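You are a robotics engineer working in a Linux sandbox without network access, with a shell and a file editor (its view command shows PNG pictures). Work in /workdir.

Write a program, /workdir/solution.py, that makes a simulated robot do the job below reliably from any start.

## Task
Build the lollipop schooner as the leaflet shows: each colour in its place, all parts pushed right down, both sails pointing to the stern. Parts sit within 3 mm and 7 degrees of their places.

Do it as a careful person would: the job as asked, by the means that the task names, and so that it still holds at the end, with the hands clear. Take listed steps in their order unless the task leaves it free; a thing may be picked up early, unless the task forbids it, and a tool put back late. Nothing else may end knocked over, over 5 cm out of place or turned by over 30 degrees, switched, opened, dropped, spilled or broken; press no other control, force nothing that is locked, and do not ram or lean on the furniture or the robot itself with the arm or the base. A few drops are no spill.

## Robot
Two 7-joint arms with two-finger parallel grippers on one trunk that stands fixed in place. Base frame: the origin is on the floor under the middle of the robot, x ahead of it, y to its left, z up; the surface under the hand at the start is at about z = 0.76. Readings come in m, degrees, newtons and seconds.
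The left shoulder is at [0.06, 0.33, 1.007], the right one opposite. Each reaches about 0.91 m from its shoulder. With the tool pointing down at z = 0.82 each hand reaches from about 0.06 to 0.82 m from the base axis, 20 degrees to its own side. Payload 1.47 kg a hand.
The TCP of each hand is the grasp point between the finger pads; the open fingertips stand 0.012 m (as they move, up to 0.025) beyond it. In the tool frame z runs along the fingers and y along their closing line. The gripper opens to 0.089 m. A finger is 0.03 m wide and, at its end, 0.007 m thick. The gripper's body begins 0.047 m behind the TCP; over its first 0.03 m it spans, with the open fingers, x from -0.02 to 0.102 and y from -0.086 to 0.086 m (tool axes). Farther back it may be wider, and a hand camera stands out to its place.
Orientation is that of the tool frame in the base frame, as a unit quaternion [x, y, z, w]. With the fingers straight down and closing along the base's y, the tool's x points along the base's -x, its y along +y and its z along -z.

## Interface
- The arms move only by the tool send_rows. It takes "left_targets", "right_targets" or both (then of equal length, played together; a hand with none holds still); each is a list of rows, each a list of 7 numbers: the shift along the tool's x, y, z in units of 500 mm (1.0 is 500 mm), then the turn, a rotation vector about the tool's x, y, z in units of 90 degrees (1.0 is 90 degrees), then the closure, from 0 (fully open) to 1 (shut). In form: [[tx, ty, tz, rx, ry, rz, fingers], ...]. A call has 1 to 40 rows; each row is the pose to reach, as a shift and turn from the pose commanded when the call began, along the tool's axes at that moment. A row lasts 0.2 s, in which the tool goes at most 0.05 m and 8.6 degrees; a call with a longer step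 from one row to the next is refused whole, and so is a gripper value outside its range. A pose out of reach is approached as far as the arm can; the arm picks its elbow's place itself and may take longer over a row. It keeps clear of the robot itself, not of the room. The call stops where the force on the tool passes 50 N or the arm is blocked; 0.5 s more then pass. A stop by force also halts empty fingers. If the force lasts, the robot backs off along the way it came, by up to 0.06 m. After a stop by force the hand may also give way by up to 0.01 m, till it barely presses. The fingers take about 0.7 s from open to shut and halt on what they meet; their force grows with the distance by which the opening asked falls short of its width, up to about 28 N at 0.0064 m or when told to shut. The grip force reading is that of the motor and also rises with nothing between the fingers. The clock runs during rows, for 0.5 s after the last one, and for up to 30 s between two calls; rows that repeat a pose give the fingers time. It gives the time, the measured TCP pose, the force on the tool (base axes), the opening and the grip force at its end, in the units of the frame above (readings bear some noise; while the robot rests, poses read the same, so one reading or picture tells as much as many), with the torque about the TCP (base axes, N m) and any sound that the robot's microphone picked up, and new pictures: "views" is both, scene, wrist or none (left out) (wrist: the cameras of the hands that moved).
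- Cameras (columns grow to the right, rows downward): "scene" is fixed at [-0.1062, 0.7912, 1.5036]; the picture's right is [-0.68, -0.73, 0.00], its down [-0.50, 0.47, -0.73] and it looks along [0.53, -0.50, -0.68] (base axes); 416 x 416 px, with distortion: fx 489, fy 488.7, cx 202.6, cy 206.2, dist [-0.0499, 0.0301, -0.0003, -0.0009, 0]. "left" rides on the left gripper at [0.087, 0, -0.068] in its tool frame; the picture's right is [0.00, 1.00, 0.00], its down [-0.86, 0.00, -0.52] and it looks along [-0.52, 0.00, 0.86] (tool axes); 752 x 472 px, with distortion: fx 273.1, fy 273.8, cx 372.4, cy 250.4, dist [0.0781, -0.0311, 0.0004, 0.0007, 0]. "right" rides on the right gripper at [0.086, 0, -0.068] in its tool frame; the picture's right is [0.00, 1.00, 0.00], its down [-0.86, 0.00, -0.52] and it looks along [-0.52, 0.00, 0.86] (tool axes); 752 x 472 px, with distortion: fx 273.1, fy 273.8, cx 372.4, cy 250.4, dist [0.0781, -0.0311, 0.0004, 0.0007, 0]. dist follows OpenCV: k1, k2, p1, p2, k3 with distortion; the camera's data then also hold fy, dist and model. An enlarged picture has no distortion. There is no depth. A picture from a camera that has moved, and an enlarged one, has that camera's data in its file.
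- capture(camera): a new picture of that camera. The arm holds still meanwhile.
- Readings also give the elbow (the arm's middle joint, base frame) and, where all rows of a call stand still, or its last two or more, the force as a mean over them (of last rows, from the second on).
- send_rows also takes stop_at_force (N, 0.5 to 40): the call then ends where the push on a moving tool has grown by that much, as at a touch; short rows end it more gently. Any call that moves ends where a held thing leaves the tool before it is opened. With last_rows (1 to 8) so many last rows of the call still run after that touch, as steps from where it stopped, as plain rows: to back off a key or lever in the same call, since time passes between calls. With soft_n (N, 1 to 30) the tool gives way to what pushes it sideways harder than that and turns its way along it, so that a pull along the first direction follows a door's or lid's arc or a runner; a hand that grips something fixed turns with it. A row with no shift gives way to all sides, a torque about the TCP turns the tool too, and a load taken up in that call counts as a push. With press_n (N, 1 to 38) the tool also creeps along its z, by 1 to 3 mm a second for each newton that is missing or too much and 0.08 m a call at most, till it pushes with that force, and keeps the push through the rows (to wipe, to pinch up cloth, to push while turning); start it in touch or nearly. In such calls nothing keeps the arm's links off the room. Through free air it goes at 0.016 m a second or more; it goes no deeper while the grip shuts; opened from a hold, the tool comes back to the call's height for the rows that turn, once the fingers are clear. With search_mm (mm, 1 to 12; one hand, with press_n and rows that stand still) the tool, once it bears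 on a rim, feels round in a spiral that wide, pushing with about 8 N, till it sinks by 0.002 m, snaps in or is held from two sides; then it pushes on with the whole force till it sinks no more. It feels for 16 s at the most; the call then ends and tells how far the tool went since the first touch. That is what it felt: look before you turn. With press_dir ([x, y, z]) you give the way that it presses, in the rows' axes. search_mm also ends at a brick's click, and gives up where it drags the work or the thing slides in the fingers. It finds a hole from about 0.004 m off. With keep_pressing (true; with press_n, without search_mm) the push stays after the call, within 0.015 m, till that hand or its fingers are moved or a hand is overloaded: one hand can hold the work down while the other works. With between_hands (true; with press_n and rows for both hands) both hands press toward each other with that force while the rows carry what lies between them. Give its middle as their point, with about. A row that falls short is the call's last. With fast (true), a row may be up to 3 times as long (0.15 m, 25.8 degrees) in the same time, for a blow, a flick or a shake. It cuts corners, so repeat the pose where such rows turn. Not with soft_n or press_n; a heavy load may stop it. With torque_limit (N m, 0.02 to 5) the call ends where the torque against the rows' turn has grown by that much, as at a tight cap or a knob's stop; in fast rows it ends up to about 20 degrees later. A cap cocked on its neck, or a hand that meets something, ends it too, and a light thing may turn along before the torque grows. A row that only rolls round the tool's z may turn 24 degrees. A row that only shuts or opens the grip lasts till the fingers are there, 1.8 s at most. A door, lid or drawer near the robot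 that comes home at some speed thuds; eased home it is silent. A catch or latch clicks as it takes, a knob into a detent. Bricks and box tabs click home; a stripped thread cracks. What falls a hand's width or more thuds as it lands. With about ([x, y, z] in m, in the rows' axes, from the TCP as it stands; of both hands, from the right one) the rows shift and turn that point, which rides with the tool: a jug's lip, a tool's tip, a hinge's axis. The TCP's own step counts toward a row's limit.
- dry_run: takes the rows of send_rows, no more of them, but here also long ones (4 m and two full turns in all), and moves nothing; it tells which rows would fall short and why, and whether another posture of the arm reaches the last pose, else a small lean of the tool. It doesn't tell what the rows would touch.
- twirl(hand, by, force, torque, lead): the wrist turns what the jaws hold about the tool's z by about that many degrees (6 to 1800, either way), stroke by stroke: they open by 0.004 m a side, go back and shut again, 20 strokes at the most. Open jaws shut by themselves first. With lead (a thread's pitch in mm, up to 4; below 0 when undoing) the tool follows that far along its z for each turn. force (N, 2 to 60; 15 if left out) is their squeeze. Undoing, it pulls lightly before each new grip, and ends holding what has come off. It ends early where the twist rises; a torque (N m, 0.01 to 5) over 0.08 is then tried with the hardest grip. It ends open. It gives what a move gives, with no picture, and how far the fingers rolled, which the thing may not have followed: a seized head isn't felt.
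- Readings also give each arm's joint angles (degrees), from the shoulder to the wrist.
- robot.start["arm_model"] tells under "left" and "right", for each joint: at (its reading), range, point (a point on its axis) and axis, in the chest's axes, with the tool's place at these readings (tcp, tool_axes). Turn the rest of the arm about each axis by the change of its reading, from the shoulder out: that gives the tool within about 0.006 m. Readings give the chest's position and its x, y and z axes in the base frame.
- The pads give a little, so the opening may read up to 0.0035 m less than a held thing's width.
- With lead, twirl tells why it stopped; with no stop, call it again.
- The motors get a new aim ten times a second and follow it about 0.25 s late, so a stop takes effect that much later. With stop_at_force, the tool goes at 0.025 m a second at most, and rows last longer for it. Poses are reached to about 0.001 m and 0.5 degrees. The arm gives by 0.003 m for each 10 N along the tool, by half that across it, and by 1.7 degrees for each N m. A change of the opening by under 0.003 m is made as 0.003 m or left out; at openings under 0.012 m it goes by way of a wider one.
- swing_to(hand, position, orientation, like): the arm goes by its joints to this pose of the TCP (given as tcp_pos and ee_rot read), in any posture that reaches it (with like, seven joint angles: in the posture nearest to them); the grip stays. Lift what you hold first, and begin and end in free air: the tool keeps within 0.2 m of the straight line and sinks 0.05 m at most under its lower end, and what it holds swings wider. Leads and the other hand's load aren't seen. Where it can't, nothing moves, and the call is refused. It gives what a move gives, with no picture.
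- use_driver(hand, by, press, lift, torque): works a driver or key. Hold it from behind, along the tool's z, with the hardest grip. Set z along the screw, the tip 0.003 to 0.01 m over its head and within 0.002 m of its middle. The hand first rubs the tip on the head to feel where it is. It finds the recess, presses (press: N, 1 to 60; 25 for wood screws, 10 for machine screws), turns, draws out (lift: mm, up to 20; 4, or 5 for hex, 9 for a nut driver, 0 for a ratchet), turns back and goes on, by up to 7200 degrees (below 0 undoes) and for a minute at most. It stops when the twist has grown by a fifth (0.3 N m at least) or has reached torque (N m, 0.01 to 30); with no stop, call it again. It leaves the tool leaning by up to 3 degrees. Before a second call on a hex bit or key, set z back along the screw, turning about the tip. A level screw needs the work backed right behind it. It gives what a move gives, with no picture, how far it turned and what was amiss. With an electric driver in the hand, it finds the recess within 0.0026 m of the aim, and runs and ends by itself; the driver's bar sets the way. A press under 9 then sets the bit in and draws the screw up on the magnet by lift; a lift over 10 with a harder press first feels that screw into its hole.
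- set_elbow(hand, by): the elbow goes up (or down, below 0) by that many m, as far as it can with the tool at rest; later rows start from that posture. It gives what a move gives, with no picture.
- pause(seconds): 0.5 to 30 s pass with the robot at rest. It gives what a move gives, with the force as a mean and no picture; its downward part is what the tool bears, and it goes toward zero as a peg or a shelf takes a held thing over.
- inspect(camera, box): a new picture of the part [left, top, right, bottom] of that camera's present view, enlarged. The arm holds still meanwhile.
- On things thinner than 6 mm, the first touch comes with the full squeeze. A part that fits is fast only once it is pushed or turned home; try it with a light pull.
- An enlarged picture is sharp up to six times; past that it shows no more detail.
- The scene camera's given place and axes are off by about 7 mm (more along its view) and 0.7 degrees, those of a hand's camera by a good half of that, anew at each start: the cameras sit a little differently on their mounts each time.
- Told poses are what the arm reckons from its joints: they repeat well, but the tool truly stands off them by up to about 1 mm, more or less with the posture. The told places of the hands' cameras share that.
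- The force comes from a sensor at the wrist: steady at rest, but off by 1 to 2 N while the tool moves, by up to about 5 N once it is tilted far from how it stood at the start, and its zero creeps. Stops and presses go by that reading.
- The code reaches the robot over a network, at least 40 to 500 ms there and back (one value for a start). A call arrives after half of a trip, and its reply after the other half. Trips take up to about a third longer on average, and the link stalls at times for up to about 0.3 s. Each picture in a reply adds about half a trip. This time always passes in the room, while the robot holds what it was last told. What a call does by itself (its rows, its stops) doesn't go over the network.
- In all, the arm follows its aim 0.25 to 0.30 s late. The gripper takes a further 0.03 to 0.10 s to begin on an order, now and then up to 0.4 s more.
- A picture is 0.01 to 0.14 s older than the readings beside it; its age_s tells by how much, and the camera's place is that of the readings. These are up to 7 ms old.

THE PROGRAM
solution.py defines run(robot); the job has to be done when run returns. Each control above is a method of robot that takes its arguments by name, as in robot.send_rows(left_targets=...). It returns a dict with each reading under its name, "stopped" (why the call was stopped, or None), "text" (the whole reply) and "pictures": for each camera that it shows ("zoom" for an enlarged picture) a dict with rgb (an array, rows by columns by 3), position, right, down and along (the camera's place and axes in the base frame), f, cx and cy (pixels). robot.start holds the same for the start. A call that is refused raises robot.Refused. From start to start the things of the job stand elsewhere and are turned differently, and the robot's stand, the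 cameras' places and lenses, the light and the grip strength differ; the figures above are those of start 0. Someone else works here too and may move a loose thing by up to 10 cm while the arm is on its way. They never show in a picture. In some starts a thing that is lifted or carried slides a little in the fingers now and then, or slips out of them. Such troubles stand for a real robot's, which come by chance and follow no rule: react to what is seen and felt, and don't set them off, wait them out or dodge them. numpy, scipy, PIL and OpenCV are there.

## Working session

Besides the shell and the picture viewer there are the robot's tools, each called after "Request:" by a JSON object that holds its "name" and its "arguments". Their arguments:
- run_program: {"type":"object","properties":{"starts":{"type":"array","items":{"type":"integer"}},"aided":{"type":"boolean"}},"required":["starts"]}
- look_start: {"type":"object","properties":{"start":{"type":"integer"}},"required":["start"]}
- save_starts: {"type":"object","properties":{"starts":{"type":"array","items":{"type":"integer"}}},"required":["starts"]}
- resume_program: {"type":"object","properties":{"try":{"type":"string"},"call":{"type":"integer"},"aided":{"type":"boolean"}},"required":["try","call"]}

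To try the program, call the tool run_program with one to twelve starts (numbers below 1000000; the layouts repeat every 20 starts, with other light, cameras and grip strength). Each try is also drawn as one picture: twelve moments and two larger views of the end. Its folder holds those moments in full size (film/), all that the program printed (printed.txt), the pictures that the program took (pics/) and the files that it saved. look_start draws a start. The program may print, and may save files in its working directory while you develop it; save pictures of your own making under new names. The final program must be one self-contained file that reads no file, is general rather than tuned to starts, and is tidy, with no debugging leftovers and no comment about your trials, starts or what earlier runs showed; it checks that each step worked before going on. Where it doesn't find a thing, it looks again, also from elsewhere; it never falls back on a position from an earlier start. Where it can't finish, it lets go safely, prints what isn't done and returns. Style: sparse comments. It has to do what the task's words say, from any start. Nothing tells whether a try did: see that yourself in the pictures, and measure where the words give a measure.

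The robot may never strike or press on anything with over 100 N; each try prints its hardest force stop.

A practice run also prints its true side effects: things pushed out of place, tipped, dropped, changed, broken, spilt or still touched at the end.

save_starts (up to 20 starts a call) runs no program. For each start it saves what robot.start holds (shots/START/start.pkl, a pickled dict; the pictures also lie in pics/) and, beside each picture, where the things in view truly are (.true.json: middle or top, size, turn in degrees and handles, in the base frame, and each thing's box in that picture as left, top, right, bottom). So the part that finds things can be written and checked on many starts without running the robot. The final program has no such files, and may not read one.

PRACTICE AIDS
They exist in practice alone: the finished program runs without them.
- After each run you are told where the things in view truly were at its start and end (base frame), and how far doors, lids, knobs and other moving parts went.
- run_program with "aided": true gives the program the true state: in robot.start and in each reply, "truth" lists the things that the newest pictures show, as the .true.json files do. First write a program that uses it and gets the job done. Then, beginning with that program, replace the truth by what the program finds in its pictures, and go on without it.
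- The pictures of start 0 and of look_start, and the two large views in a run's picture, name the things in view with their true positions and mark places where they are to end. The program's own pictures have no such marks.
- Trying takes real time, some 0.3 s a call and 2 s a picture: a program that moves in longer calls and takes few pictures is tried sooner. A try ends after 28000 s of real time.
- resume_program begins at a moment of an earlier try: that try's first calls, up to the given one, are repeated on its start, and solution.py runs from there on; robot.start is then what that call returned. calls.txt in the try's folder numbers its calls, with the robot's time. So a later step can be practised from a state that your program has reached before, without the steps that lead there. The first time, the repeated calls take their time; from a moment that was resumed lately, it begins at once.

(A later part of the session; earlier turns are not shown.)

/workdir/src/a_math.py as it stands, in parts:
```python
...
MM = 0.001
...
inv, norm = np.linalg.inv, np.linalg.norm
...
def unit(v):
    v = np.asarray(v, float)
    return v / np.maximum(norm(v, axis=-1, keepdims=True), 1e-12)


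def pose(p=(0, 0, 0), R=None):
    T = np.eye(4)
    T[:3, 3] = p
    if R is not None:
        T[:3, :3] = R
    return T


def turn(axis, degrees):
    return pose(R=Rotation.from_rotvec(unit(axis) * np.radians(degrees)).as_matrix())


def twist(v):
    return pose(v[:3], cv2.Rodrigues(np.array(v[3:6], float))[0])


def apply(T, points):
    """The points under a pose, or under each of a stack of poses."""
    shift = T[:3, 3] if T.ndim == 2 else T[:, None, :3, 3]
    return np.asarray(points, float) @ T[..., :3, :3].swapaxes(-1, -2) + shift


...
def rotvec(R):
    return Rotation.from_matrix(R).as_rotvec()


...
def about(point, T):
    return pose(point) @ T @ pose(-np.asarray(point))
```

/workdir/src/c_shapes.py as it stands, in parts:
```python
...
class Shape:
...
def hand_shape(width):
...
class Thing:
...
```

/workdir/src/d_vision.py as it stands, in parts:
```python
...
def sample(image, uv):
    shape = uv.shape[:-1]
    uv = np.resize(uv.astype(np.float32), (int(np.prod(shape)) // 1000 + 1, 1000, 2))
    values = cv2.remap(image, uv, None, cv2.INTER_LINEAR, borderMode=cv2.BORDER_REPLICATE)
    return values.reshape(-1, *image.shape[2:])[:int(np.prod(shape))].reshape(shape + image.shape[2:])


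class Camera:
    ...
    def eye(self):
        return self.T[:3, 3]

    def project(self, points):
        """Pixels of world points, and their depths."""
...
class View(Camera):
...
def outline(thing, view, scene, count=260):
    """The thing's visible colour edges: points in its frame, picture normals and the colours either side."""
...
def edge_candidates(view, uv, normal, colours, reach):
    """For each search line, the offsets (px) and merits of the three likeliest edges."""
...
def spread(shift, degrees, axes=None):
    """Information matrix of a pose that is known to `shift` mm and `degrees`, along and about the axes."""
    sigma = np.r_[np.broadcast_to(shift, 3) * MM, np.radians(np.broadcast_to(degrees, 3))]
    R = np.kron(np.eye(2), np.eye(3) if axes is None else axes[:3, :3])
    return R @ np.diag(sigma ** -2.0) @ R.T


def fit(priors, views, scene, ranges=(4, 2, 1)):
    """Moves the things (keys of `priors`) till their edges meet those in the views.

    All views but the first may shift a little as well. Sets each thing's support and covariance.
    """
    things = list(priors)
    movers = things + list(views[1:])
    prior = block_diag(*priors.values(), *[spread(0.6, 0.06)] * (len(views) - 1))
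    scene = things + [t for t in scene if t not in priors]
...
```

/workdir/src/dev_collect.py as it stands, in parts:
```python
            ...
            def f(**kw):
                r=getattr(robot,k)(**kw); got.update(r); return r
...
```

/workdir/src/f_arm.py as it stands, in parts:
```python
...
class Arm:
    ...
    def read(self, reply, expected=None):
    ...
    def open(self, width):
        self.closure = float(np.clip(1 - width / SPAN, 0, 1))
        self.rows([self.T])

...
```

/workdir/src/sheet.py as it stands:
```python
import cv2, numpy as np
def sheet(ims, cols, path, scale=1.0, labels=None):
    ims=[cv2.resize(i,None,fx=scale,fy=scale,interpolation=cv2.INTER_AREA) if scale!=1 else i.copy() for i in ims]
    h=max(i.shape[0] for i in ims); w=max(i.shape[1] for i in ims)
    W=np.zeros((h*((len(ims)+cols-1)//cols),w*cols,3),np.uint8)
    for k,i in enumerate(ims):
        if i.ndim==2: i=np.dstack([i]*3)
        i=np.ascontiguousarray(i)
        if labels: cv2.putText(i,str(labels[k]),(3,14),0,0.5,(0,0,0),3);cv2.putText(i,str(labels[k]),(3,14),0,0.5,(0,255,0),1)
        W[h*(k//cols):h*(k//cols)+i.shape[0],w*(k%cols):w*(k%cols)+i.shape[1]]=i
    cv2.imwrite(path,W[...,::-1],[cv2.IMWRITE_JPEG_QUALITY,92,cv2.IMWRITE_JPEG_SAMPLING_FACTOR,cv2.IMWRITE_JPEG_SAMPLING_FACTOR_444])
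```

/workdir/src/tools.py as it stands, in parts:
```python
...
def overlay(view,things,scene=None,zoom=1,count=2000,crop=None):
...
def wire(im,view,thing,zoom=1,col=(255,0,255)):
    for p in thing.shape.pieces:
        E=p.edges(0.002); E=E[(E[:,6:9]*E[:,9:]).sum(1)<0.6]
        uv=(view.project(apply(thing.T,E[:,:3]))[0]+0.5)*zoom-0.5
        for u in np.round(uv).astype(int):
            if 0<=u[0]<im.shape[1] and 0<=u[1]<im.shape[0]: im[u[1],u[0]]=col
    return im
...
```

View /workdir/v/a.jpg

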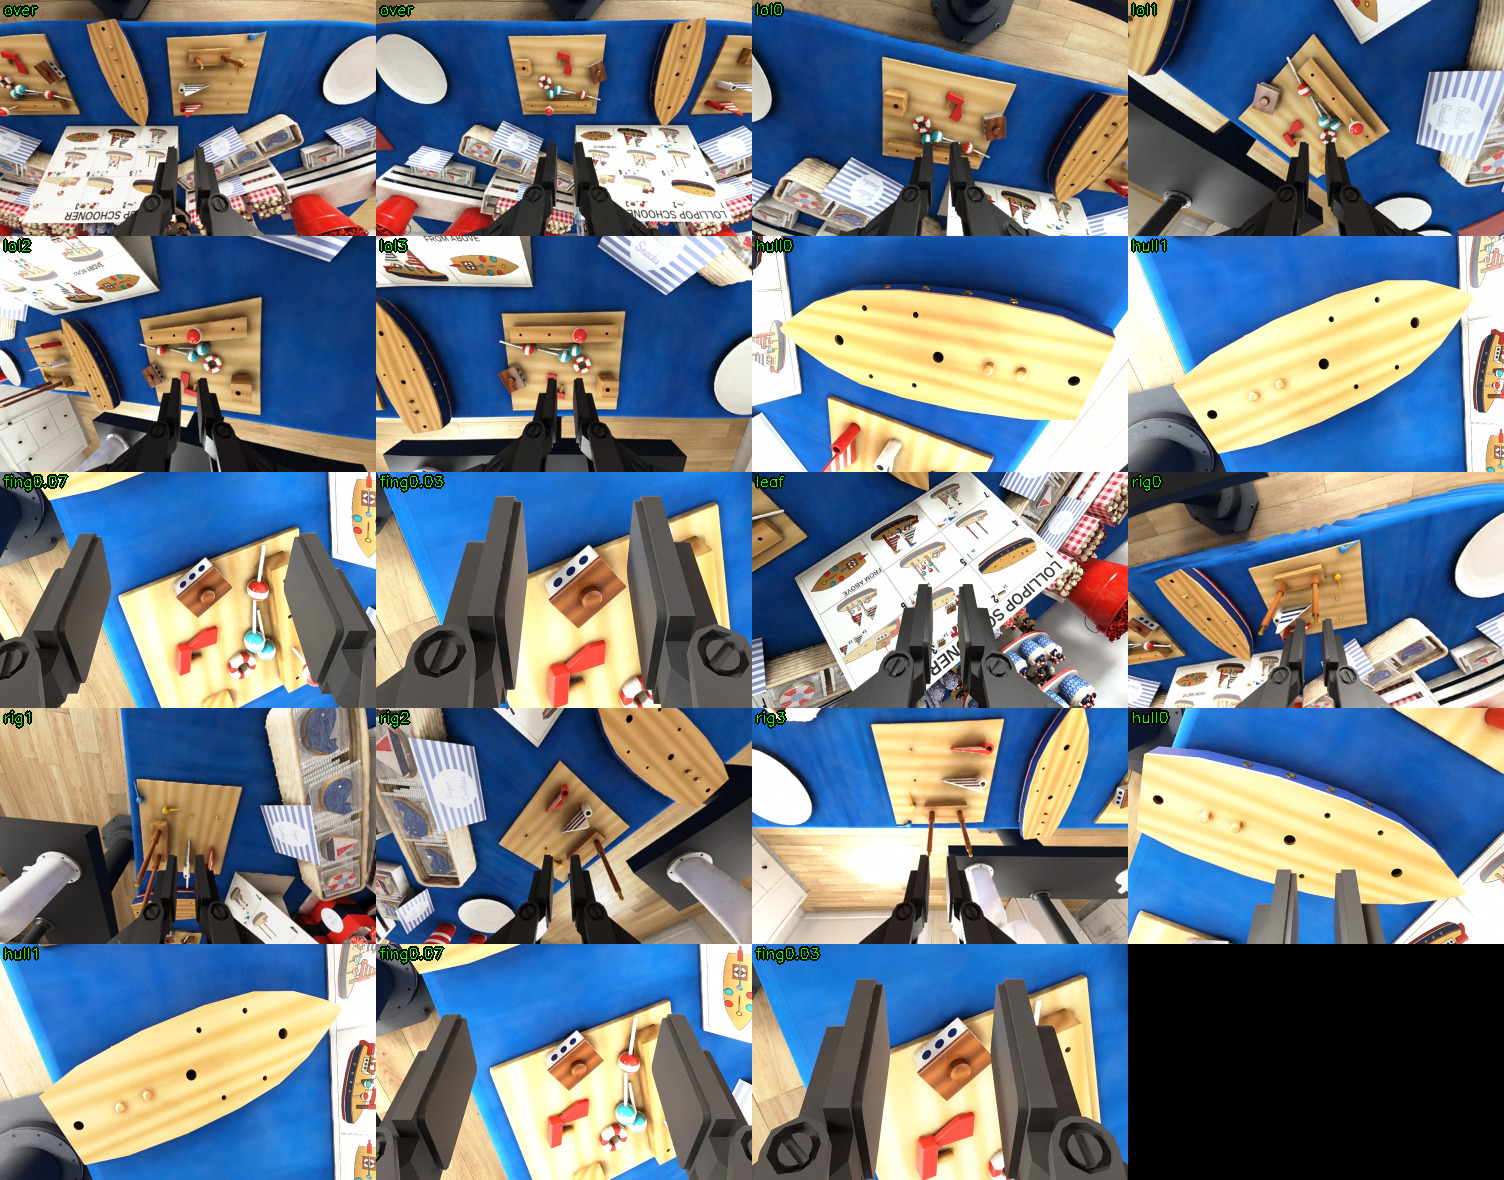

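Request:
{"name": "run_program", "arguments": {"starts": [28,30,31,32,33,34,35,36,37,38,39], "aided": true}}

```text
start 28: the program ran to its end; ended at 70 s after 52 calls; force stops 0; side effects: none; picture: runs/018_start28/film.png
truly, at the start (base frame, m): boat hull middle [0.64, 0.055, 0.789], turned 97.0 degrees; mast middle [0.592, 0.385, 0.867], turned -90.0 degrees; red sail middle [0.737, 0.298, 0.817], turned -90.0 degrees; yellow pennant middle [0.674, 0.51, 0.77], turned -3.0 degrees; mast middle [0.592, 0.31, 0.867], turned -90.0 degrees; white sail middle [0.672, 0.308, 0.817], turned -90.0 degrees; blue pennant middle [0.557, 0.433, 0.779], turned -153.0 degrees; red lollipop middle [0.79, -0.123, 0.769], turned 21.0 degrees; teal lollipop middle [0.781, -0.238, 0.782], turned -3.0 degrees; teal lollipop middle [0.751, -0.432, 0.769], turned 116.0 degrees; red lollipop middle [0.763, -0.347, 0.792], turned 97.0 degrees; white cabin middle [0.648, -0.303, 0.786], turned 150.0 degrees; small lifebuoy middle [0.569, -0.314, 0.775], turned -31.0 degrees; red rudder middle [0.551, -0.378, 0.789], turned 97.0 degrees
truly, at the end (base frame, m): boat hull middle [0.64, 0.055, 0.789], turned 97.0 degrees; mast middle [0.592, 0.385, 0.867], turned -90.0 degrees; red sail middle [0.737, 0.298, 0.817], turned -90.0 degrees; yellow pennant middle [0.674, 0.51, 0.77], turned -3.0 degrees; mast middle [0.592, 0.31, 0.867], turned -90.0 degrees; white sail middle [0.672, 0.308, 0.817], turned -90.0 degrees; blue pennant middle [0.557, 0.433, 0.779], turned -153.0 degrees; red lollipop middle [0.79, -0.123, 0.769], turned 21.0 degrees; teal lollipop middle [0.781, -0.238, 0.782], turned -3.0 degrees; teal lollipop middle [0.751, -0.432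, 0.769], turned 116.0 degrees; red lollipop middle [0.763, -0.347, 0.792], turned 97.0 degrees; white cabin middle [0.648, -0.303, 0.786], turned 150.0 degrees; small lifebuoy middle [0.569, -0.314, 0.775], turned -31.0 degrees; red rudder middle [0.551, -0.378, 0.789], turned 97.0 degrees; lollipop board middle [0.662, -0.265, 0.785], turned -90.0 degrees; rigging board middle [0.662, 0.365, 0.782], turned -90.0 degrees
real 88 cpu 3

start 30: the program ran to its end; ended at 62 s after 48 calls; force stops 0; side effects: none; picture: runs/018_start30/film.png
truly, at the start (base frame, m): boat hull middle [0.494, 0.238, 0.789], turned -92.0 degrees; mast middle [0.423, 0.577, 0.867], turned -89.0 degrees; red sail middle [0.57, 0.493, 0.817], turned -89.0 degrees; yellow pennant middle [0.502, 0.683, 0.779], turned 46.0 degrees; mast middle [0.425, 0.502, 0.867], turned -89.0 degrees; white sail middle [0.505, 0.501, 0.817], turned -89.0 degrees; blue pennant middle [0.403, 0.678, 0.779], turned -92.0 degrees; red lollipop middle [0.673, 0.02, 0.769], turned -125.0 degrees; teal lollipop middle [0.663, -0.064, 0.773], turned -24.0 degrees; teal lollipop middle [0.493, -0.183, 0.779], turned -39.0 degrees; red lollipop middle [0.486, -0.22, 0.774], turned -84.0 degrees; white cabin middle [0.406, -0.183, 0.786], turned 130.0 degrees; small lifebuoy middle [0.384, -0.058, 0.772], turned 114.0 degrees; red rudder middle [0.49, -0.228, 0.766], turned 153.0 degrees; rigging board middle [0.494, 0.558, 0.782], turned -89.0 degrees; lollipop board middle [0.512, -0.065, 0.785], turned -90.0 degrees
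truly, at the end (base frame, m): boat hull middle [0.494, 0.238, 0.789], turned -92.0 degrees; mast middle [0.423, 0.577, 0.867], turned -89.0 degrees; red sail middle [0.57, 0.493, 0.817], turned -89.0 degrees; yellow pennant middle [0.502, 0.683, 0.779], turned 46.0 degrees; mast middle [0.425, 0.502, 0.867], turned -89.0 degrees; white sail middle [0.505, 0.501, 0.817], turned -89.0 degrees; blue pennant middle [0.403, 0.678, 0.779], turned -92.0 degrees; red lollipop middle [0.673, 0.02, 0.769], turned -125.0 degrees; teal lollipop middle [0.663, -0.064, 0.773], turned -24.0 degrees; teal lollipop middle [0.493, -0.183, 0.779], turned -39.0 degrees; red lollipop middle [0.486, -0.22, 0.774], turned -84.0 degrees; white cabin middle [0.406, -0.183, 0.786], turned 130.0 degrees; small lifebuoy middle [0.384, -0.058, 0.772], turned 114.0 degrees; red rudder middle [0.49, -0.228, 0.766], turned 153.0 degrees; schooner leaflet middle [0.77, 0.23, 0.893], turned -90.0 degrees; lollipop board middle [0.512, -0.065, 0.785], turned -90.0 degrees
real 79 cpu 3

start 31: the program ran to its end; ended at 66 s after 51 calls; force stops 0; side effects: none; picture: runs/018_start31/film.png
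truly, at the start (base frame, m): boat hull middle [0.51, 0.115, 0.789], turned -136.0 degrees; mast middle [0.432, 0.449, 0.867], turned -90.0 degrees; red sail middle [0.577, 0.363, 0.817], turned -90.0 degrees; yellow pennant middle [0.556, 0.541, 0.779], turned 80.0 degrees; mast middle [0.432, 0.374, 0.867], turned -90.0 degrees; white sail middle [0.512, 0.373, 0.817], turned -90.0 degrees; blue pennant middle [0.557, 0.478, 0.779], turned -90.0 degrees; red lollipop middle [0.609, -0.121, 0.782], turned 172.0 degrees; teal lollipop middle [0.576, -0.183, 0.811], turned -93.0 degrees; teal lollipop middle [0.52, -0.343, 0.782], turned -120.0 degrees; red lollipop middle [0.528, -0.23, 0.782], turned 21.0 degrees; white cabin middle [0.459, -0.096, 0.786], turned 48.0 degrees; small lifebuoy middle [0.394, -0.342, 0.774], turned 67.0 degrees; red rudder middle [0.392, -0.211, 0.775], turned 143.0 degrees; lollipop board middle [0.501, -0.208, 0.785], turned -93.0 degrees; rigging board middle [0.502, 0.43, 0.782], turned -90.0 degrees
truly, at the end (base frame, m): boat hull middle [0.51, 0.115, 0.789], turned -136.0 degrees; mast middle [0.432, 0.449, 0.867], turned -90.0 degrees; red sail middle [0.577, 0.363, 0.817], turned -90.0 degrees; yellow pennant middle [0.556, 0.541, 0.779], turned 80.0 degrees; mast middle [0.432, 0.374, 0.867], turned -90.0 degrees; white sail middle [0.512, 0.373, 0.817], turned -90.0 degrees; blue pennant middle [0.557, 0.478, 0.779], turned -90.0 degrees; red lollipop middle [0.609, -0.121, 0.782], turned 172.0 degrees; teal lollipop middle [0.576, -0.183, 0.811], turned -93.0 degrees; teal lollipop middle [0.52, -0.343, 0.782], turned -120.0 degrees; red lollipop middle [0.528, -0.23, 0.782], turned 21.0 degrees; white cabin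 middle [0.459, -0.096, 0.786], turned 48.0 degrees; small lifebuoy middle [0.394, -0.342, 0.774], turned 67.0 degrees; red rudder middle [0.392, -0.211, 0.775], turned 143.0 degrees; rigging board middle [0.502, 0.43, 0.782], turned -90.0 degrees; schooner leaflet middle [0.77, 0.08, 0.893], turned -90.0 degrees
real 90 cpu 3

start 32: the program ran to its end; ended at 70 s after 48 calls; force stops 0; side effects: none; picture: runs/018_start32/film.png
truly, at the start (base frame, m): boat hull middle [0.438, 0.053, 0.789], turned -93.0 degrees; mast middle [0.34, 0.374, 0.867], turned -90.0 degrees; red sail middle [0.485, 0.287, 0.817], turned -90.0 degrees; yellow pennant middle [0.31, 0.467, 0.779], turned 46.0 degrees; mast middle [0.34, 0.299, 0.867], turned -90.0 degrees; white sail middle [0.42, 0.297, 0.817], turned -90.0 degrees; blue pennant middle [0.446, 0.51, 0.77], turned -167.0 degrees; red lollipop middle [0.38, -0.294, 0.778], turned 23.0 degrees; teal lollipop middle [0.424, -0.279, 0.778], turned -171.0 degrees; teal lollipop middle [0.42, -0.335, 0.782], turned -166.0 degrees; red lollipop middle [0.489, -0.291, 0.793], turned -169.0 degrees; white cabin middle [0.312, -0.184, 0.786], turned 11.0 degrees; small lifebuoy middle [0.296, -0.328, 0.775], turned 43.0 degrees; red rudder middle [0.299, -0.385, 0.774], turned 161.0 degrees; rigging board middle [0.41, 0.354, 0.782], turned -90.0 degrees; lollipop board middle [0.388, -0.256, 0.785], turned -91.0 degrees
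truly, at the end (base frame, m): boat hull middle [0.438, 0.053, 0.789], turned -93.0 degrees; mast middle [0.34, 0.374, 0.867], turned -90.0 degrees; red sail middle [0.485, 0.287, 0.817], turned -90.0 degrees; yellow pennant middle [0.31, 0.467, 0.779], turned 46.0 degrees; mast middle [0.34, 0.299, 0.867], turned -90.0 degrees; white sail middle [0.42, 0.297, 0.817], turned -90.0 degrees; blue pennant middle [0.446, 0.51, 0.77], turned -167.0 degrees; red lollipop middle [0.38, -0.294, 0.778], turned 23.0 degrees; teal lollipop middle [0.424, -0.279, 0.778], turned -171.0 degrees; teal lollipop middle [0.42, -0.335, 0.782], turned -166.0 degrees; red lollipop middle [0.489, -0.291, 0.793], turned -169.0 degrees; white cabin middle [0.312, -0.184, 0.786], turned 11.0 degrees; small lifebuoy middle [0.296, -0.328, 0.775], turned 43.0 degrees; red rudder middle [0.299, -0.385, 0.774], turned 161.0 degrees; schooner leaflet middle [0.67, 0.03, 0.893], turned -90.0 degrees; rigging board middle [0.41, 0.354, 0.782], turned -90.0 degrees
real 88 cpu 3

start 33: the program ran to its end; ended at 55 s after 46 calls; force stops 0; side effects: none; picture: runs/018_start33/film.png
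truly, at the start (base frame, m): boat hull middle [0.483, 0.244, 0.789], turned -101.0 degrees; mast middle [0.439, 0.576, 0.867], turned -90.0 degrees; red sail middle [0.585, 0.489, 0.817], turned -90.0 degrees; yellow pennant middle [0.56, 0.699, 0.77], turned 172.0 degrees; mast middle [0.44, 0.501, 0.867], turned -90.0 degrees; white sail middle [0.52, 0.499, 0.817], turned -90.0 degrees; blue pennant middle [0.386, 0.577, 0.779], turned 23.0 degrees; red lollipop middle [0.62, 0.048, 0.782], turned 26.0 degrees; teal lollipop middle [0.543, -0.04, 0.778], turned -10.0 degrees; teal lollipop middle [0.516, -0.121, 0.778], turned 178.0 degrees; red lollipop middle [0.562, -0.098, 0.794], turned -63.0 degrees; white cabin middle [0.415, -0.17, 0.786], turned -80.0 degrees; small lifebuoy middle [0.549, -0.188, 0.775], turned 171.0 degrees; red rudder middle [0.469, -0.233, 0.766], turned 145.0 degrees; lollipop board middle [0.512, -0.065, 0.785], turned -90.0 degrees; rigging board middle [0.509, 0.556, 0.782], turned -90.0 degrees
truly, at the end (base frame, m): boat hull middle [0.483, 0.244, 0.789], turned -101.0 degrees; mast middle [0.439, 0.576, 0.867], turned -90.0 degrees; red sail middle [0.585, 0.489, 0.817], turned -90.0 degrees; yellow pennant middle [0.56, 0.699, 0.77], turned 172.0 degrees; mast middle [0.44, 0.501, 0.867], turned -90.0 degrees; white sail middle [0.52, 0.499, 0.817], turned -90.0 degrees; blue pennant middle [0.386, 0.577, 0.779], turned 23.0 degrees; red lollipop middle [0.62, 0.048, 0.782], turned 26.0 degrees; teal lollipop middle [0.543, -0.04, 0.778], turned -10.0 degrees; teal lollipop middle [0.516, -0.121, 0.778], turned 178.0 degrees; red lollipop middle [0.562, -0.098, 0.794], turned -63.0 degrees; white cabin middle [0.415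, -0.17, 0.786], turned -80.0 degrees; small lifebuoy middle [0.549, -0.188, 0.775], turned 171.0 degrees; red rudder middle [0.469, -0.233, 0.766], turned 145.0 degrees; schooner leaflet middle [0.77, 0.23, 0.893], turned -90.0 degrees; rigging board middle [0.509, 0.556, 0.782], turned -90.0 degrees
real 73 cpu 3

start 34: the program ran to its end; ended at 69 s after 48 calls; force stops 0; side effects: none; picture: runs/018_start34/film.png
truly, at the start (base frame, m): boat hull middle [0.422, 0.255, 0.789], turned 102.0 degrees; mast middle [0.372, 0.612, 0.867], turned -90.0 degrees; red sail middle [0.517, 0.525, 0.817], turned -90.0 degrees; yellow pennant middle [0.465, 0.676, 0.779], turned -152.0 degrees; mast middle [0.372, 0.537, 0.867], turned -90.0 degrees; white sail middle [0.452, 0.535, 0.817], turned -90.0 degrees; blue pennant middle [0.39, 0.688, 0.779], turned -169.0 degrees; red lollipop middle [0.558, 0.044, 0.782], turned 25.0 degrees; teal lollipop middle [0.53, -0.041, 0.811], turned -91.0 degrees; teal lollipop middle [0.564, -0.158, 0.778], turned -2.0 degrees; red lollipop middle [0.633, -0.08, 0.769], turned -93.0 degrees; white cabin middle [0.469, -0.095, 0.786], turned -175.0 degrees; small lifebuoy middle [0.384, -0.057, 0.775], turned -64.0 degrees; red rudder middle [0.37, -0.151, 0.775], turned 23.0 degrees; rigging board middle [0.442, 0.592, 0.782], turned -90.0 degrees; striped menu card middle [0.694, 0.606, 0.802], turned -55.0 degrees
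truly, at the end (base frame, m): boat hull middle [0.422, 0.255, 0.789], turned 102.0 degrees; mast middle [0.372, 0.612, 0.867], turned -90.0 degrees; red sail middle [0.517, 0.525, 0.817], turned -90.0 degrees; yellow pennant middle [0.465, 0.676, 0.779], turned -152.0 degrees; mast middle [0.372, 0.537, 0.867], turned -90.0 degrees; white sail middle [0.452, 0.535, 0.817], turned -90.0 degrees; blue pennant middle [0.39, 0.688, 0.779], turned -169.0 degrees; red lollipop middle [0.558, 0.044, 0.782], turned 25.0 degrees; teal lollipop middle [0.564, -0.158, 0.778], turned -2.0 degrees; red lollipop middle [0.633, -0.08, 0.769], turned -93.0 degrees; white cabin middle [0.469, -0.095, 0.786], turned -175.0 degrees; small lifebuoy middle [0.384, -0.057, 0.775], turned -64.0 degrees; red rudder middle [0.37, -0.151, 0.775], turned 23.0 degrees; schooner leaflet middle [0.72, 0.23, 0.893], turned -90.0 degrees; side plate middle [0.43, -0.49, 0.77], turned -90.0 degrees; rigging board middle [0.442, 0.592, 0.782], turned -90.0 degrees
real 84 cpu 3

start 35: the program ran to its end; ended at 69 s after 51 calls; force stops 0; side effects: none; picture: runs/018_start35/film.png
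truly, at the start (base frame, m): boat hull middle [0.475, 0.145, 0.789], turned -95.0 degrees; mast middle [0.435, 0.488, 0.867], turned -88.0 degrees; red sail middle [0.583, 0.405, 0.817], turned -88.0 degrees; yellow pennant middle [0.544, 0.529, 0.779], turned -113.0 degrees; mast middle [0.438, 0.413, 0.867], turned -88.0 degrees; white sail middle [0.518, 0.413, 0.817], turned -88.0 degrees; blue pennant middle [0.415, 0.379, 0.779], turned -176.0 degrees; red lollipop middle [0.669, -0.127, 0.769], turned -155.0 degrees; teal lollipop middle [0.647, -0.189, 0.774], turned -86.0 degrees; teal lollipop middle [0.662, -0.309, 0.773], turned 130.0 degrees; red lollipop middle [0.52, -0.203, 0.778], turned -138.0 degrees; white cabin middle [0.526, -0.104, 0.786], turned 42.0 degrees; small lifebuoy middle [0.387, -0.157, 0.773], turned -30.0 degrees; red rudder middle [0.527, -0.263, 0.775], turned 25.0 degrees; lollipop board middle [0.512, -0.165, 0.785], turned -90.0 degrees; rigging board middle [0.506, 0.47, 0.782], turned -88.0 degrees
truly, at the end (base frame, m): boat hull middle [0.475, 0.145, 0.789], turned -95.0 degrees; mast middle [0.435, 0.488, 0.867], turned -88.0 degrees; red sail middle [0.583, 0.405, 0.817], turned -88.0 degrees; yellow pennant middle [0.544, 0.529, 0.779], turned -113.0 degrees; mast middle [0.438, 0.413, 0.867], turned -88.0 degrees; white sail middle [0.518, 0.413, 0.817], turned -88.0 degrees; blue pennant middle [0.415, 0.379, 0.779], turned -176.0 degrees; red lollipop middle [0.669, -0.127, 0.769], turned -155.0 degrees; red lollipop middle [0.52, -0.203, 0.778], turned -138.0 degrees; white cabin middle [0.526, -0.104, 0.786], turned 42.0 degrees; small lifebuoy middle [0.387, -0.157, 0.773], turned -30.0 degrees; red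 rudder middle [0.527, -0.263, 0.775], turned 25.0 degrees; schooner leaflet middle [0.77, 0.13, 0.893], turned -90.0 degrees; side plate middle [0.48, -0.59, 0.77], turned -90.0 degrees; rigging board middle [0.506, 0.47, 0.782], turned -88.0 degrees; lollipop board middle [0.512, -0.165, 0.785], turned -90.0 degrees
real 86 cpu 3

start 36: the program ran to its end; ended at 76 s after 48 calls; force stops 0; side effects: none; picture: runs/018_start36/film.png
truly, at the start (base frame, m): boat hull middle [0.348, 0.055, 0.789], turned -99.0 degrees; mast middle [0.342, 0.385, 0.867], turned -90.0 degrees; red sail middle [0.487, 0.297, 0.817], turned -90.0 degrees; yellow pennant middle [0.274, 0.254, 0.765], turned 92.0 degrees; mast middle [0.342, 0.31, 0.867], turned -90.0 degrees; white sail middle [0.422, 0.307, 0.817], turned -90.0 degrees; blue pennant middle [0.419, 0.4, 0.779], turned -86.0 degrees; red lollipop middle [0.481, -0.206, 0.811], turned -94.0 degrees; teal lollipop middle [0.475, -0.267, 0.811], turned -94.0 degrees; teal lollipop middle [0.454, -0.493, 0.769], turned -148.0 degrees; red lollipop middle [0.472, -0.326, 0.811], turned -94.0 degrees; white cabin middle [0.391, -0.337, 0.786], turned -143.0 degrees; small lifebuoy middle [0.417, -0.182, 0.775], turned 110.0 degrees; red rudder middle [0.425, -0.244, 0.775], turned 137.0 degrees; rigging board middle [0.412, 0.365, 0.782], turned -90.0 degrees; lollipop board middle [0.399, -0.291, 0.785], turned -94.0 degrees
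truly, at the end (base frame, m): boat hull middle [0.348, 0.055, 0.789], turned -99.0 degrees; mast middle [0.342, 0.385, 0.867], turned -90.0 degrees; red sail middle [0.487, 0.297, 0.817], turned -90.0 degrees; yellow pennant middle [0.274, 0.254, 0.765], turned 92.0 degrees; mast middle [0.342, 0.31, 0.867], turned -90.0 degrees; white sail middle [0.422, 0.307, 0.817], turned -90.0 degrees; blue pennant middle [0.419, 0.4, 0.779], turned -86.0 degrees; red lollipop middle [0.481, -0.206, 0.811], turned -94.0 degrees; teal lollipop middle [0.475, -0.267, 0.811], turned -94.0 degrees; teal lollipop middle [0.454, -0.493, 0.769], turned -148.0 degrees; red lollipop middle [0.472, -0.326, 0.811], turned -94.0 degrees; white cabin middle [0.391, -0.337, 0.786], turned -143.0 degrees; small lifebuoy middle [0.417, -0.182, 0.775], turned 110.0 degrees; red rudder middle [0.425, -0.244, 0.775], turned 137.0 degrees; schooner leaflet middle [0.67, 0.03, 0.893], turned -90.0 degrees; rigging board middle [0.412, 0.365, 0.782], turned -90.0 degrees
real 87 cpu 3

start 37: the program ran to its end; ended at 76 s after 52 calls; force stops 0; side effects: none; picture: runs/018_start37/film.png
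truly, at the start (base frame, m): boat hull middle [0.49, 0.1, 0.789], turned -44.0 degrees; mast middle [0.421, 0.422, 0.867], turned -88.0 degrees; red sail middle [0.568, 0.339, 0.817], turned -88.0 degrees; yellow pennant middle [0.552, 0.431, 0.779], turned -11.0 degrees; mast middle [0.423, 0.347, 0.867], turned -88.0 degrees; white sail middle [0.503, 0.347, 0.817], turned -88.0 degrees; blue pennant middle [0.411, 0.507, 0.779], turned 114.0 degrees; red lollipop middle [0.557, -0.108, 0.782], turned 145.0 degrees; teal lollipop middle [0.532, -0.154, 0.782], turned 14.0 degrees; teal lollipop middle [0.492, -0.459, 0.769], turned -30.0 degrees; red lollipop middle [0.575, -0.243, 0.811], turned -93.0 degrees; white cabin middle [0.477, -0.131, 0.786], turned -99.0 degrees; small lifebuoy middle [0.51, -0.287, 0.775], turned -130.0 degrees; red rudder middle [0.445, -0.235, 0.775], turned -89.0 degrees; rigging board middle [0.491, 0.405, 0.782], turned -88.0 degrees; lollipop board middle [0.502, -0.21, 0.785], turned -93.0 degrees
truly, at the end (base frame, m): boat hull middle [0.49, 0.1, 0.789], turned -44.0 degrees; mast middle [0.421, 0.422, 0.867], turned -88.0 degrees; red sail middle [0.568, 0.339, 0.817], turned -88.0 degrees; yellow pennant middle [0.552, 0.431, 0.779], turned -11.0 degrees; mast middle [0.423, 0.347, 0.867], turned -88.0 degrees; white sail middle [0.503, 0.347, 0.817], turned -88.0 degrees; blue pennant middle [0.411, 0.507, 0.779], turned 114.0 degrees; red lollipop middle [0.557, -0.108, 0.782], turned 145.0 degrees; teal lollipop middle [0.532, -0.154, 0.782], turned 14.0 degrees; teal lollipop middle [0.492, -0.459, 0.769], turned -30.0 degrees; red lollipop middle [0.575, -0.243, 0.811], turned -93.0 degrees; white cabin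 middle [0.477, -0.131, 0.786], turned -99.0 degrees; small lifebuoy middle [0.51, -0.287, 0.775], turned -130.0 degrees; red rudder middle [0.445, -0.235, 0.775], turned -89.0 degrees; schooner leaflet middle [0.77, 0.08, 0.893], turned -90.0 degrees; rigging board middle [0.491, 0.405, 0.782], turned -88.0 degrees
real 93 cpu 3

start 38: the program ran to its end; ended at 64 s after 50 calls; force stops 0; side effects: none; picture: runs/018_start38/film.png
truly, at the start (base frame, m): boat hull middle [0.438, 0.108, 0.789], turned -91.0 degrees; mast middle [0.342, 0.435, 0.867], turned -90.0 degrees; red sail middle [0.487, 0.347, 0.817], turned -90.0 degrees; yellow pennant middle [0.288, 0.328, 0.779], turned -46.0 degrees; mast middle [0.342, 0.36, 0.867], turned -90.0 degrees; white sail middle [0.422, 0.357, 0.817], turned -90.0 degrees; blue pennant middle [0.366, 0.524, 0.779], turned 27.0 degrees; red lollipop middle [0.447, -0.106, 0.778], turned 179.0 degrees; teal lollipop middle [0.533, -0.171, 0.774], turned -5.0 degrees; teal lollipop middle [0.497, -0.342, 0.79], turned 104.0 degrees; red lollipop middle [0.517, -0.254, 0.792], turned 76.0 degrees; white cabin middle [0.281, -0.07, 0.783], turned 73.0 degrees; small lifebuoy middle [0.439, -0.26, 0.775], turned 82.0 degrees; red rudder middle [0.275, -0.22, 0.77], turned -165.0 degrees; lollipop board middle [0.412, -0.215, 0.785], turned -90.0 degrees; schooner leaflet middle [0.67, 0.08, 0.893], turned -90.0 degrees
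truly, at the end (base frame, m): boat hull middle [0.438, 0.108, 0.789], turned -91.0 degrees; mast middle [0.342, 0.435, 0.867], turned -90.0 degrees; red sail middle [0.487, 0.347, 0.817], turned -90.0 degrees; yellow pennant middle [0.288, 0.328, 0.779], turned -46.0 degrees; mast middle [0.342, 0.36, 0.867], turned -90.0 degrees; white sail middle [0.422, 0.357, 0.817], turned -90.0 degrees; blue pennant middle [0.366, 0.524, 0.779], turned 27.0 degrees; red lollipop middle [0.447, -0.106, 0.778], turned 179.0 degrees; teal lollipop middle [0.533, -0.171, 0.774], turned -5.0 degrees; teal lollipop middle [0.497, -0.342, 0.79], turned 104.0 degrees; red lollipop middle [0.517, -0.254, 0.792], turned 76.0 degrees; white cabin middle [0.281, -0.07, 0.783], turned 73.0 degrees; small lifebuoy middle [0.439, -0.26, 0.775], turned 82.0 degrees; red rudder middle [0.275, -0.22, 0.77], turned -165.0 degrees; schooner leaflet middle [0.67, 0.08, 0.893], turned -90.0 degrees; side plate middle [0.38, -0.64, 0.77], turned -90.0 degrees
real 89 cpu 3

start 39: the program ran to its end; ended at 85 s after 54 calls; force stops 0; side effects: none; picture: runs/018_start39/film.png
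truly, at the start (base frame, m): boat hull middle [0.524, 0.191, 0.789], turned -93.0 degrees; mast middle [0.384, 0.548, 0.867], turned -93.0 degrees; red sail middle [0.523, 0.452, 0.817], turned -93.0 degrees; yellow pennant middle [0.481, 0.582, 0.779], turned -128.0 degrees; mast middle [0.379, 0.473, 0.867], turned -93.0 degrees; white sail middle [0.459, 0.466, 0.817], turned -93.0 degrees; blue pennant middle [0.425, 0.622, 0.779], turned 143.0 degrees; red lollipop middle [0.538, -0.026, 0.811], turned -90.0 degrees; teal lollipop middle [0.64, -0.099, 0.769], turned 33.0 degrees; teal lollipop middle [0.474, -0.199, 0.778], turned 39.0 degrees; red lollipop middle [0.466, -0.294, 0.769], turned -33.0 degrees; white cabin middle [0.41, -0.113, 0.786], turned 73.0 degrees; small lifebuoy middle [0.344, -0.15, 0.775], turned 111.0 degrees; red rudder middle [0.358, -0.242, 0.789], turned 28.0 degrees; lollipop board middle [0.462, -0.115, 0.785], turned -90.0 degrees; rigging board middle [0.453, 0.523, 0.782], turned -93.0 degrees
truly, at the end (base frame, m): boat hull middle [0.524, 0.191, 0.789], turned -93.0 degrees; mast middle [0.384, 0.548, 0.867], turned -93.0 degrees; red sail middle [0.523, 0.452, 0.817], turned -93.0 degrees; yellow pennant middle [0.481, 0.582, 0.779], turned -128.0 degrees; mast middle [0.379, 0.473, 0.867], turned -93.0 degrees; white sail middle [0.459, 0.466, 0.817], turned -93.0 degrees; blue pennant middle [0.425, 0.622, 0.779], turned 143.0 degrees; red lollipop middle [0.538, -0.026, 0.811], turned -90.0 degrees; teal lollipop middle [0.64, -0.099, 0.769], turned 33.0 degrees; teal lollipop middle [0.474, -0.199, 0.778], turned 39.0 degrees; red lollipop middle [0.466, -0.294, 0.769], turned -33.0 degrees; white cabin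 middle [0.41, -0.113, 0.786], turned 73.0 degrees; small lifebuoy middle [0.344, -0.15, 0.775], turned 111.0 degrees; red rudder middle [0.358, -0.242, 0.789], turned 28.0 degrees; schooner leaflet middle [0.72, 0.18, 0.893], turned -90.0 degrees; side plate middle [0.43, -0.54, 0.77], turned -90.0 degrees
real 97 cpu 3
```

```bash
cd /workdir; mkdir -p data; for n in 20 21 22 23 24 25 26 27 29; do ln -sf ../runs/017_start$n/log.pkl data/$n.pkl; done; for n in 28 30 31 32 33 34 35 36 37 38 39; do ln -sf ../runs/018_start$n/log.pkl data/$n.pkl; done
cat >> src/tools.py <<'E'
def load(n): return pickle.load(open(f'/workdir/data/{n}.pkl','rb'))
E
cat > /tmp/a.py <<'E'
exec(open('/workdir/src/tools.py').read())
ims=[]
for n in range(20,40):
    D=load(n); c=np.array(D['truth']['schooner leaflet'][0]['centre'])
    l=[l for l in D['log'] if l['name']=='leaf'][0]
    v=View(l['pic'],l['T']@l['mount'])
    up=unit([0.193,0,0.265]); g=np.mgrid[-0.03:-0.17:-0.001,0.07:-0.23:-0.001]
    P=c+g[0][...,None]*up+g[1][...,None]*Y
    ims.append(sample(v.rgb,v.project(P)[0]).astype('uint8'))
sheet(ims,5,'/workdir/v/a.jpg',1,list(range(20,40)))
E
python3 /tmp/a.py
```

```text
(no output)
```

View /workdir/v/a.jpg

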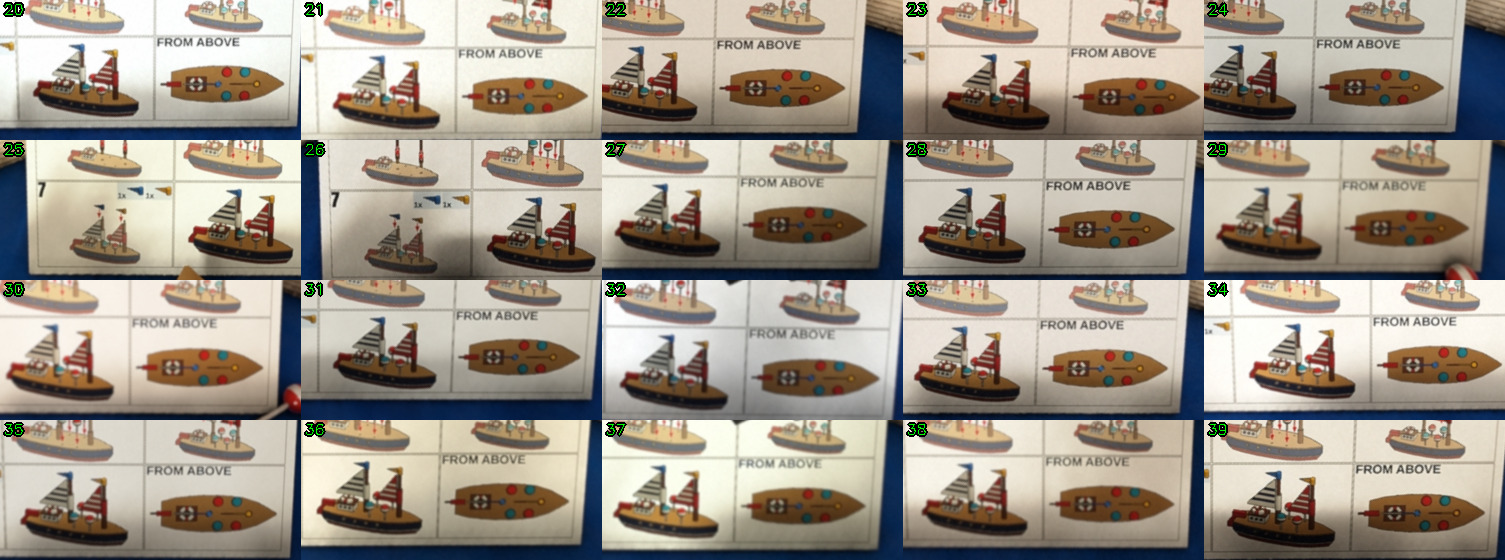

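```bash
cd /workdir; python3 - <<'E'
s=open('src/d_vision.py').read()
i=s.index('def fit(')
s=s[:i]+'''def fit(priors, views, scene, ranges=(4, 2, 1), mounts=None):
    """Moves the things (keys of `priors`) till their edges meet those in the views.

    All views but the first may shift a little as well, and so may the cameras on the arms in `mounts`.
    Sets each thing's support and covariance.
    """
    things, arms = list(priors), list(mounts or {})
    movers = things + list(views[1:])
    slack = [spread(0.6, 0.08) if view.arm is views[0].arm else spread(1.5, 0.2) for view in views[1:]]
    prior = block_diag(*priors.values(), *slack, *[mounts[arm] for arm in arms])
    scene = things + [t for t in scene if t not in priors]
    total = np.zeros(len(prior))
    for span in ranges:
        rows = [(np.zeros((1, len(prior))), np.zeros((1, 3)), np.zeros((1, 3)), np.ones(1), np.full(1, -1))]
        for (v, view), (i, thing) in itertools.product(enumerate(views), enumerate(things)):
            points, normal, colours = outline(thing, view, scene)
            if len(points) < 6:
                continue
            points = apply(thing.T, points)
            uv, depth = view.project(points)
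            g = np.stack([((view.project(points + 1e-4 * e)[0] - uv) * normal).sum(1) / 1e-4 for e in np.eye(3)], 1)
            J = np.zeros((len(points), len(prior) // 6, 6))
            J[:, i] = np.hstack([g, np.cross(points - thing.middle, g)])
            own = -np.hstack([g, np.cross(points - view.eye, g)])
            if v:
                J[:, len(things) + v - 1] = own
            if view.arm in arms:
                J[:, len(movers) + arms.index(view.arm)] = own @ np.kron(np.eye(2), view.T[:3, :3])
            reach = int(np.clip(span * MM * view.f[0] / np.median(depth), 3, 45))
            offsets, merits = edge_candidates(view, uv, normal, colours, reach)
            rows.append((J.reshape(len(J), -1), offsets, merits, np.full(len(J), reach), np.full(len(J), i)))
        J, offsets, merits, reach, owner = (np.concatenate(c) for c in zip(*rows))
        step = np.zeros(len(prior))
        for share in (0.6, 0.6, 0.45, 0.3, 0.3, 0.2, 0.15, 0.1):
            sigma = np.maximum(share * reach, 0.9)
            w = merits * np.exp(-0.5 * ((offsets - (J @ step)[:, None]) / sigma[:, None]) ** 2)
            held = w.sum(1) / (w.sum(1) + 0.12)
            aim = (w * offsets).sum(1) / (w.sum(1) + 1e-9)
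            weight = held / (4 * sigma)
            H = J.T @ (J * weight[:, None]) + prior
            step = np.linalg.solve(H, J.T @ (weight * aim) - prior @ total)
        total += step
        steps = [twist(s) for s in step.reshape(-1, 6)]
        for mover, D in zip(movers, steps):
            mover.T = about(mover.middle if mover in things else mover.eye, D) @ mover.T
        for arm, D in zip(arms, steps[len(movers):]):
            arm.mount = arm.mount @ D
            for view in views:
                view.T = view.T @ D if view.arm is arm else view.T
    covariance = inv(H)
    for i, thing in enumerate(things):
        thing.lines = int((owner == i).sum())
        thing.support = held[owner == i].sum() / max(thing.lines, 1)
        thing.covariance = covariance[6 * i:6 * i + 6, 6 * i:6 * i + 6]
'''
open('src/d_vision.py','w').write(s)
E
cat >> src/tools.py <<'E'
class FArm:
    def __init__(s,side,m): s.side=side; s.mount=s.told=m
def views_of(D,mounts=None):
    arms={}
    for l in D['log']:
        a=arms.setdefault(l['side'],FArm(l['side'],l['mount']))
        if mounts: a.mount=mounts[l['side']]
    V=[]
    for l in D['log']:
        a=arms[l['side']]; v=View(l['pic'],l['T']@a.mount,[Thing('hand',l['T'],hand_shape(round(l['w'],4)))],a); v.name=l['name']; v.l=l; V.append(v)
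    return arms,V
def truth_of(D):
    T={}
    for l in D['log']:
        for t in l['truth']:
            if not any(norm(np.subtract(u['centre'],t['centre']))<0.005 for u in T.get(t['name'],[])): T.setdefault(t['name'],[]).append(t)
    for k,v in D['truth'].items(): T.setdefault(k,v)
    return T
def fixtures(T):
    h=T['boat hull'][0]; out=[Thing('hull',pose(h['centre'][:2]+[0.81])@turn(Z,h['yaw'])@pose([-0.025,0,0]))]
    for k in ('lollipop board','rigging board'):
        b=T[k][0]; out.append(Thing(k,pose(b['centre'][:2]+[0.769])@turn(Z,b['yaw']+90)))
    return out
E
cat > /tmp/a.py <<'E'
exec(open('/workdir/src/tools.py').read())
D=load(20); T=truth_of(D); print(T['red rudder'],T['red lollipop'])
out={}
for n in range(20,40):
    t0=time.time()
    D=load(n); T=truth_of(D); arms,V=views_of(D); F=fixtures(T); F0=[f.T for f in F]
    V=[v for v in V if v.name[:3] not in ('fin','lea')]
    fit({f:spread([1,1,0.2],[0.05,0.05,0.5]) for f in F},V,F,(14,9,5,3,2,1.5),{a:spread(5,0.4) for a in arms.values()})
    s=''
    for a in arms.values():
        d=inv(a.told)@a.mount; s+=f' {a.side} {d[:3,3]*1e3} {np.degrees(rotvec(d[:3,:3]))}'
    sl=np.array([np.r_[(v.T[:3,3]-(v.l['T']@v.arm.mount)[:3,3])*1e3] for v in V])
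    print(n,s,[round(f.support,2) for f in F],sl.std().round(2),round(time.time()-t0,1))
    out[n]=dict(mounts={k:a.mount for k,a in arms.items()},F=[f.T for f in F],V={(v.name,v.arm.side):v.T for v in V})
pickle.dump(out,open('/workdir/data/cal.pkl','wb'))
E
python3 /tmp/a.py
```

```text
[{'name': 'red rudder', 'centre': [0.401, -0.076, 0.775], 'size': [0.054, 0.014, 0.054], 'yaw': -105.0, 'tilt': 84, 'foot_top_z': [0.765, 0.785]}] [{'name': 'red lollipop', 'centre': [0.502, 0.009, 0.782], 'size': [0.027, 0.026, 0.078], 'yaw': -16.0, 'tilt': 90, 'foot_top_z': [0.769, 0.795]}, {'name': 'red lollipop', 'centre': [0.528, -0.125, 0.811], 'size': [0.027, 0.026, 0.078], 'yaw': -89.0, 'tilt': 0, 'foot_top_z': [0.772, 0.85]}]
20  left [ 0.53 -3.49  3.23] [-0.1   0.16 -0.02] right [-1.26  0.9   0.32] [ 0.06 -0.36  0.12] [np.float64(0.79), np.float64(0.76), np.float64(0.83)] 0.59 2.3
21  left [ 1.63  1.46 -2.11] [ 0.25  0.06 -0.05] right [ 0.14  1.92 -1.25] [-0.2  -0.21  0.06] [np.float64(0.8), np.float64(0.73), np.float64(0.85)] 0.57 2.1
22  left [-3.59  2.44  1.44] [-0.08  0.14 -0.26] right [-3.67 -0.4  -6.13] [0.05 0.38 0.19] [np.float64(0.82), np.float64(0.71), np.float64(0.84)] 0.57 1.8
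23  left [-1.14 -1.63  3.11] [-0.02 -0.13 -0.19] right [ 0.72  2.11 -1.72] [ 0.25  0.22 -0.19] [np.float64(0.79), np.float64(0.74), np.float64(0.84)] 0.53 1.7
24  left [ 3.    4.14 -0.45] [-0.21  0.1  -0.13] right [-3.11 -0.08 -5.06] [-0.02 -0.13 -0.23] [np.float64(0.82), np.float64(0.71), np.float64(0.84)] 0.54 1.8
25  left [-5.96 -0.98 -1.83] [-0.29 -0.1  -0.1 ] right [ 2.68  1.   -7.38] [ 0.32 -0.34 -0.39] [np.float64(0.78), np.float64(0.74), np.float64(0.82)] 0.6 1.7
26  left [-3.67  1.63  1.75] [-0.05  0.51 -0.27] right [-3.21  5.05  4.39] [-0.22  0.02  0.13] [np.float64(0.82), np.float64(0.72), np.float64(0.81)] 0.63 1.7
27  left [-0.62  1.82 -0.76] [-0.08  0.31 -0.03] right [-4.66  0.4   1.33] [-0.22 -0.35 -0.32] [np.float64(0.83), np.float64(0.74), np.float64(0.83)] 0.66 1.6
28  left [-3.44  1.86 -5.42] [-0.4  -0.33 -0.2 ] right [0.07 1.24 1.36] [-0.01 -0.06  0.16] [np.float64(0.82), np.float64(0.76), np.float64(0.83)] 0.64 1.7
29  left [1.95 0.3  0.39] [ 0.28  0.05 -0.12] right [-1.51  4.11  2.82] [ 0.07 -0.35 -0.21] [np.float64(0.82), np.float64(0.74), np.float64(0.84)] 0.96 1.8
30  left [ 4.04  1.39 -7.41] [-0.04 -0.1  -0.77] right [-1.52  0.41  7.01] [ 0.19 -0.16 -0.17] [np.float64(0.78), np.float64(0.74), np.float64(0.81)] 0.65 1.9
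31  left [0.97 1.14 0.56] [ 0.15  0.07 -0.12] right [-1.53  0.02 -2.08] [ 0.16 -0.05 -0.11] [np.float64(0.77), np.float64(0.72), np.float64(0.75)] 0.6 1.8
32  left [-4.17  2.04  2.39] [ 0.13 -0.4  -0.31] right [1.09 1.47 8.64] [-0.06  0.32 -0.53] [np.float64(0.8), np.float64(0.74), np.float64(0.81)] 0.6 1.7
33  left [2.27 1.45 5.47] [ 0.14  0.03 -0.22] right [ 0.53  0.31 -0.52] [0.18 0.18 0.1 ] [np.float64(0.8), np.float64(0.72), np.float64(0.82)] 0.48 1.8
34  left [-2.2  -3.76  3.83] [-0.02 -0.39 -0.32] right [0.92 0.83 4.14] [-0.03 -0.05  0.25] [np.float64(0.82), np.float64(0.75), np.float64(0.85)] 0.44 1.8
35  left [ 1.95  2.32 -1.37] [ 0.15 -0.11 -0.  ] right [2.35 1.45 5.04] [ 0.04 -0.25 -0.29] [np.float64(0.82), np.float64(0.77), np.float64(0.84)] 0.5 1.8
36  left [-1.17 -2.34  5.37] [0.01 0.51 0.27] right [-3.61 -1.4   1.68] [ 0.08 -0.06  0.23] [np.float64(0.81), np.float64(0.79), np.float64(0.83)] 0.56 1.7
37  left [ 5.32  0.75 -3.5 ] [-0.04 -0.25  0.24] right [3.   0.13 5.22] [ 0.11 -0.    0.09] [np.float64(0.8), np.float64(0.78), np.float64(0.81)] 0.77 1.8
38  left [4.19 2.43 2.48] [ 0.04  0.1  -0.34] right [ 1.53 -1.88  3.73] [ 0.47 -0.32  0.01] [np.float64(0.8), np.float64(0.73), np.float64(0.85)] 0.69 1.9
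39  left [-1.68  3.54  6.12] [-0.56  0.36 -0.08] right [0.34 1.08 4.58] [-0.29 -0.16  0.21] [np.float64(0.82), np.float64(0.78), np.float64(0.86)] 0.55 1.9
```

```bash
cd /workdir; cat > /tmp/a.py <<'E'
exec(open('/workdir/src/tools.py').read())
C=pickle.load(open('data/cal.pkl','rb')); ims=[]
for n in (20,33):
    D=load(n); arms,V=views_of(D,C[n]['mounts'])
    for v in V:
        if v.name[:3]=='fin' and v.arm.side==('left' if n==20 else 'right'):
            print(v.l['w']); ims.append(wire(overlay(v,v.hands,[]),v,Thing('h',v.hands[0].T,Shape([p for p in v.hands[0].shape.pieces if not p.rough]))))
sheet(ims,2,'/workdir/v/a.jpg',1)
E
python3 /tmp/a.py
```

```text
0.0704
0.0303
0.0698
0.0295
```

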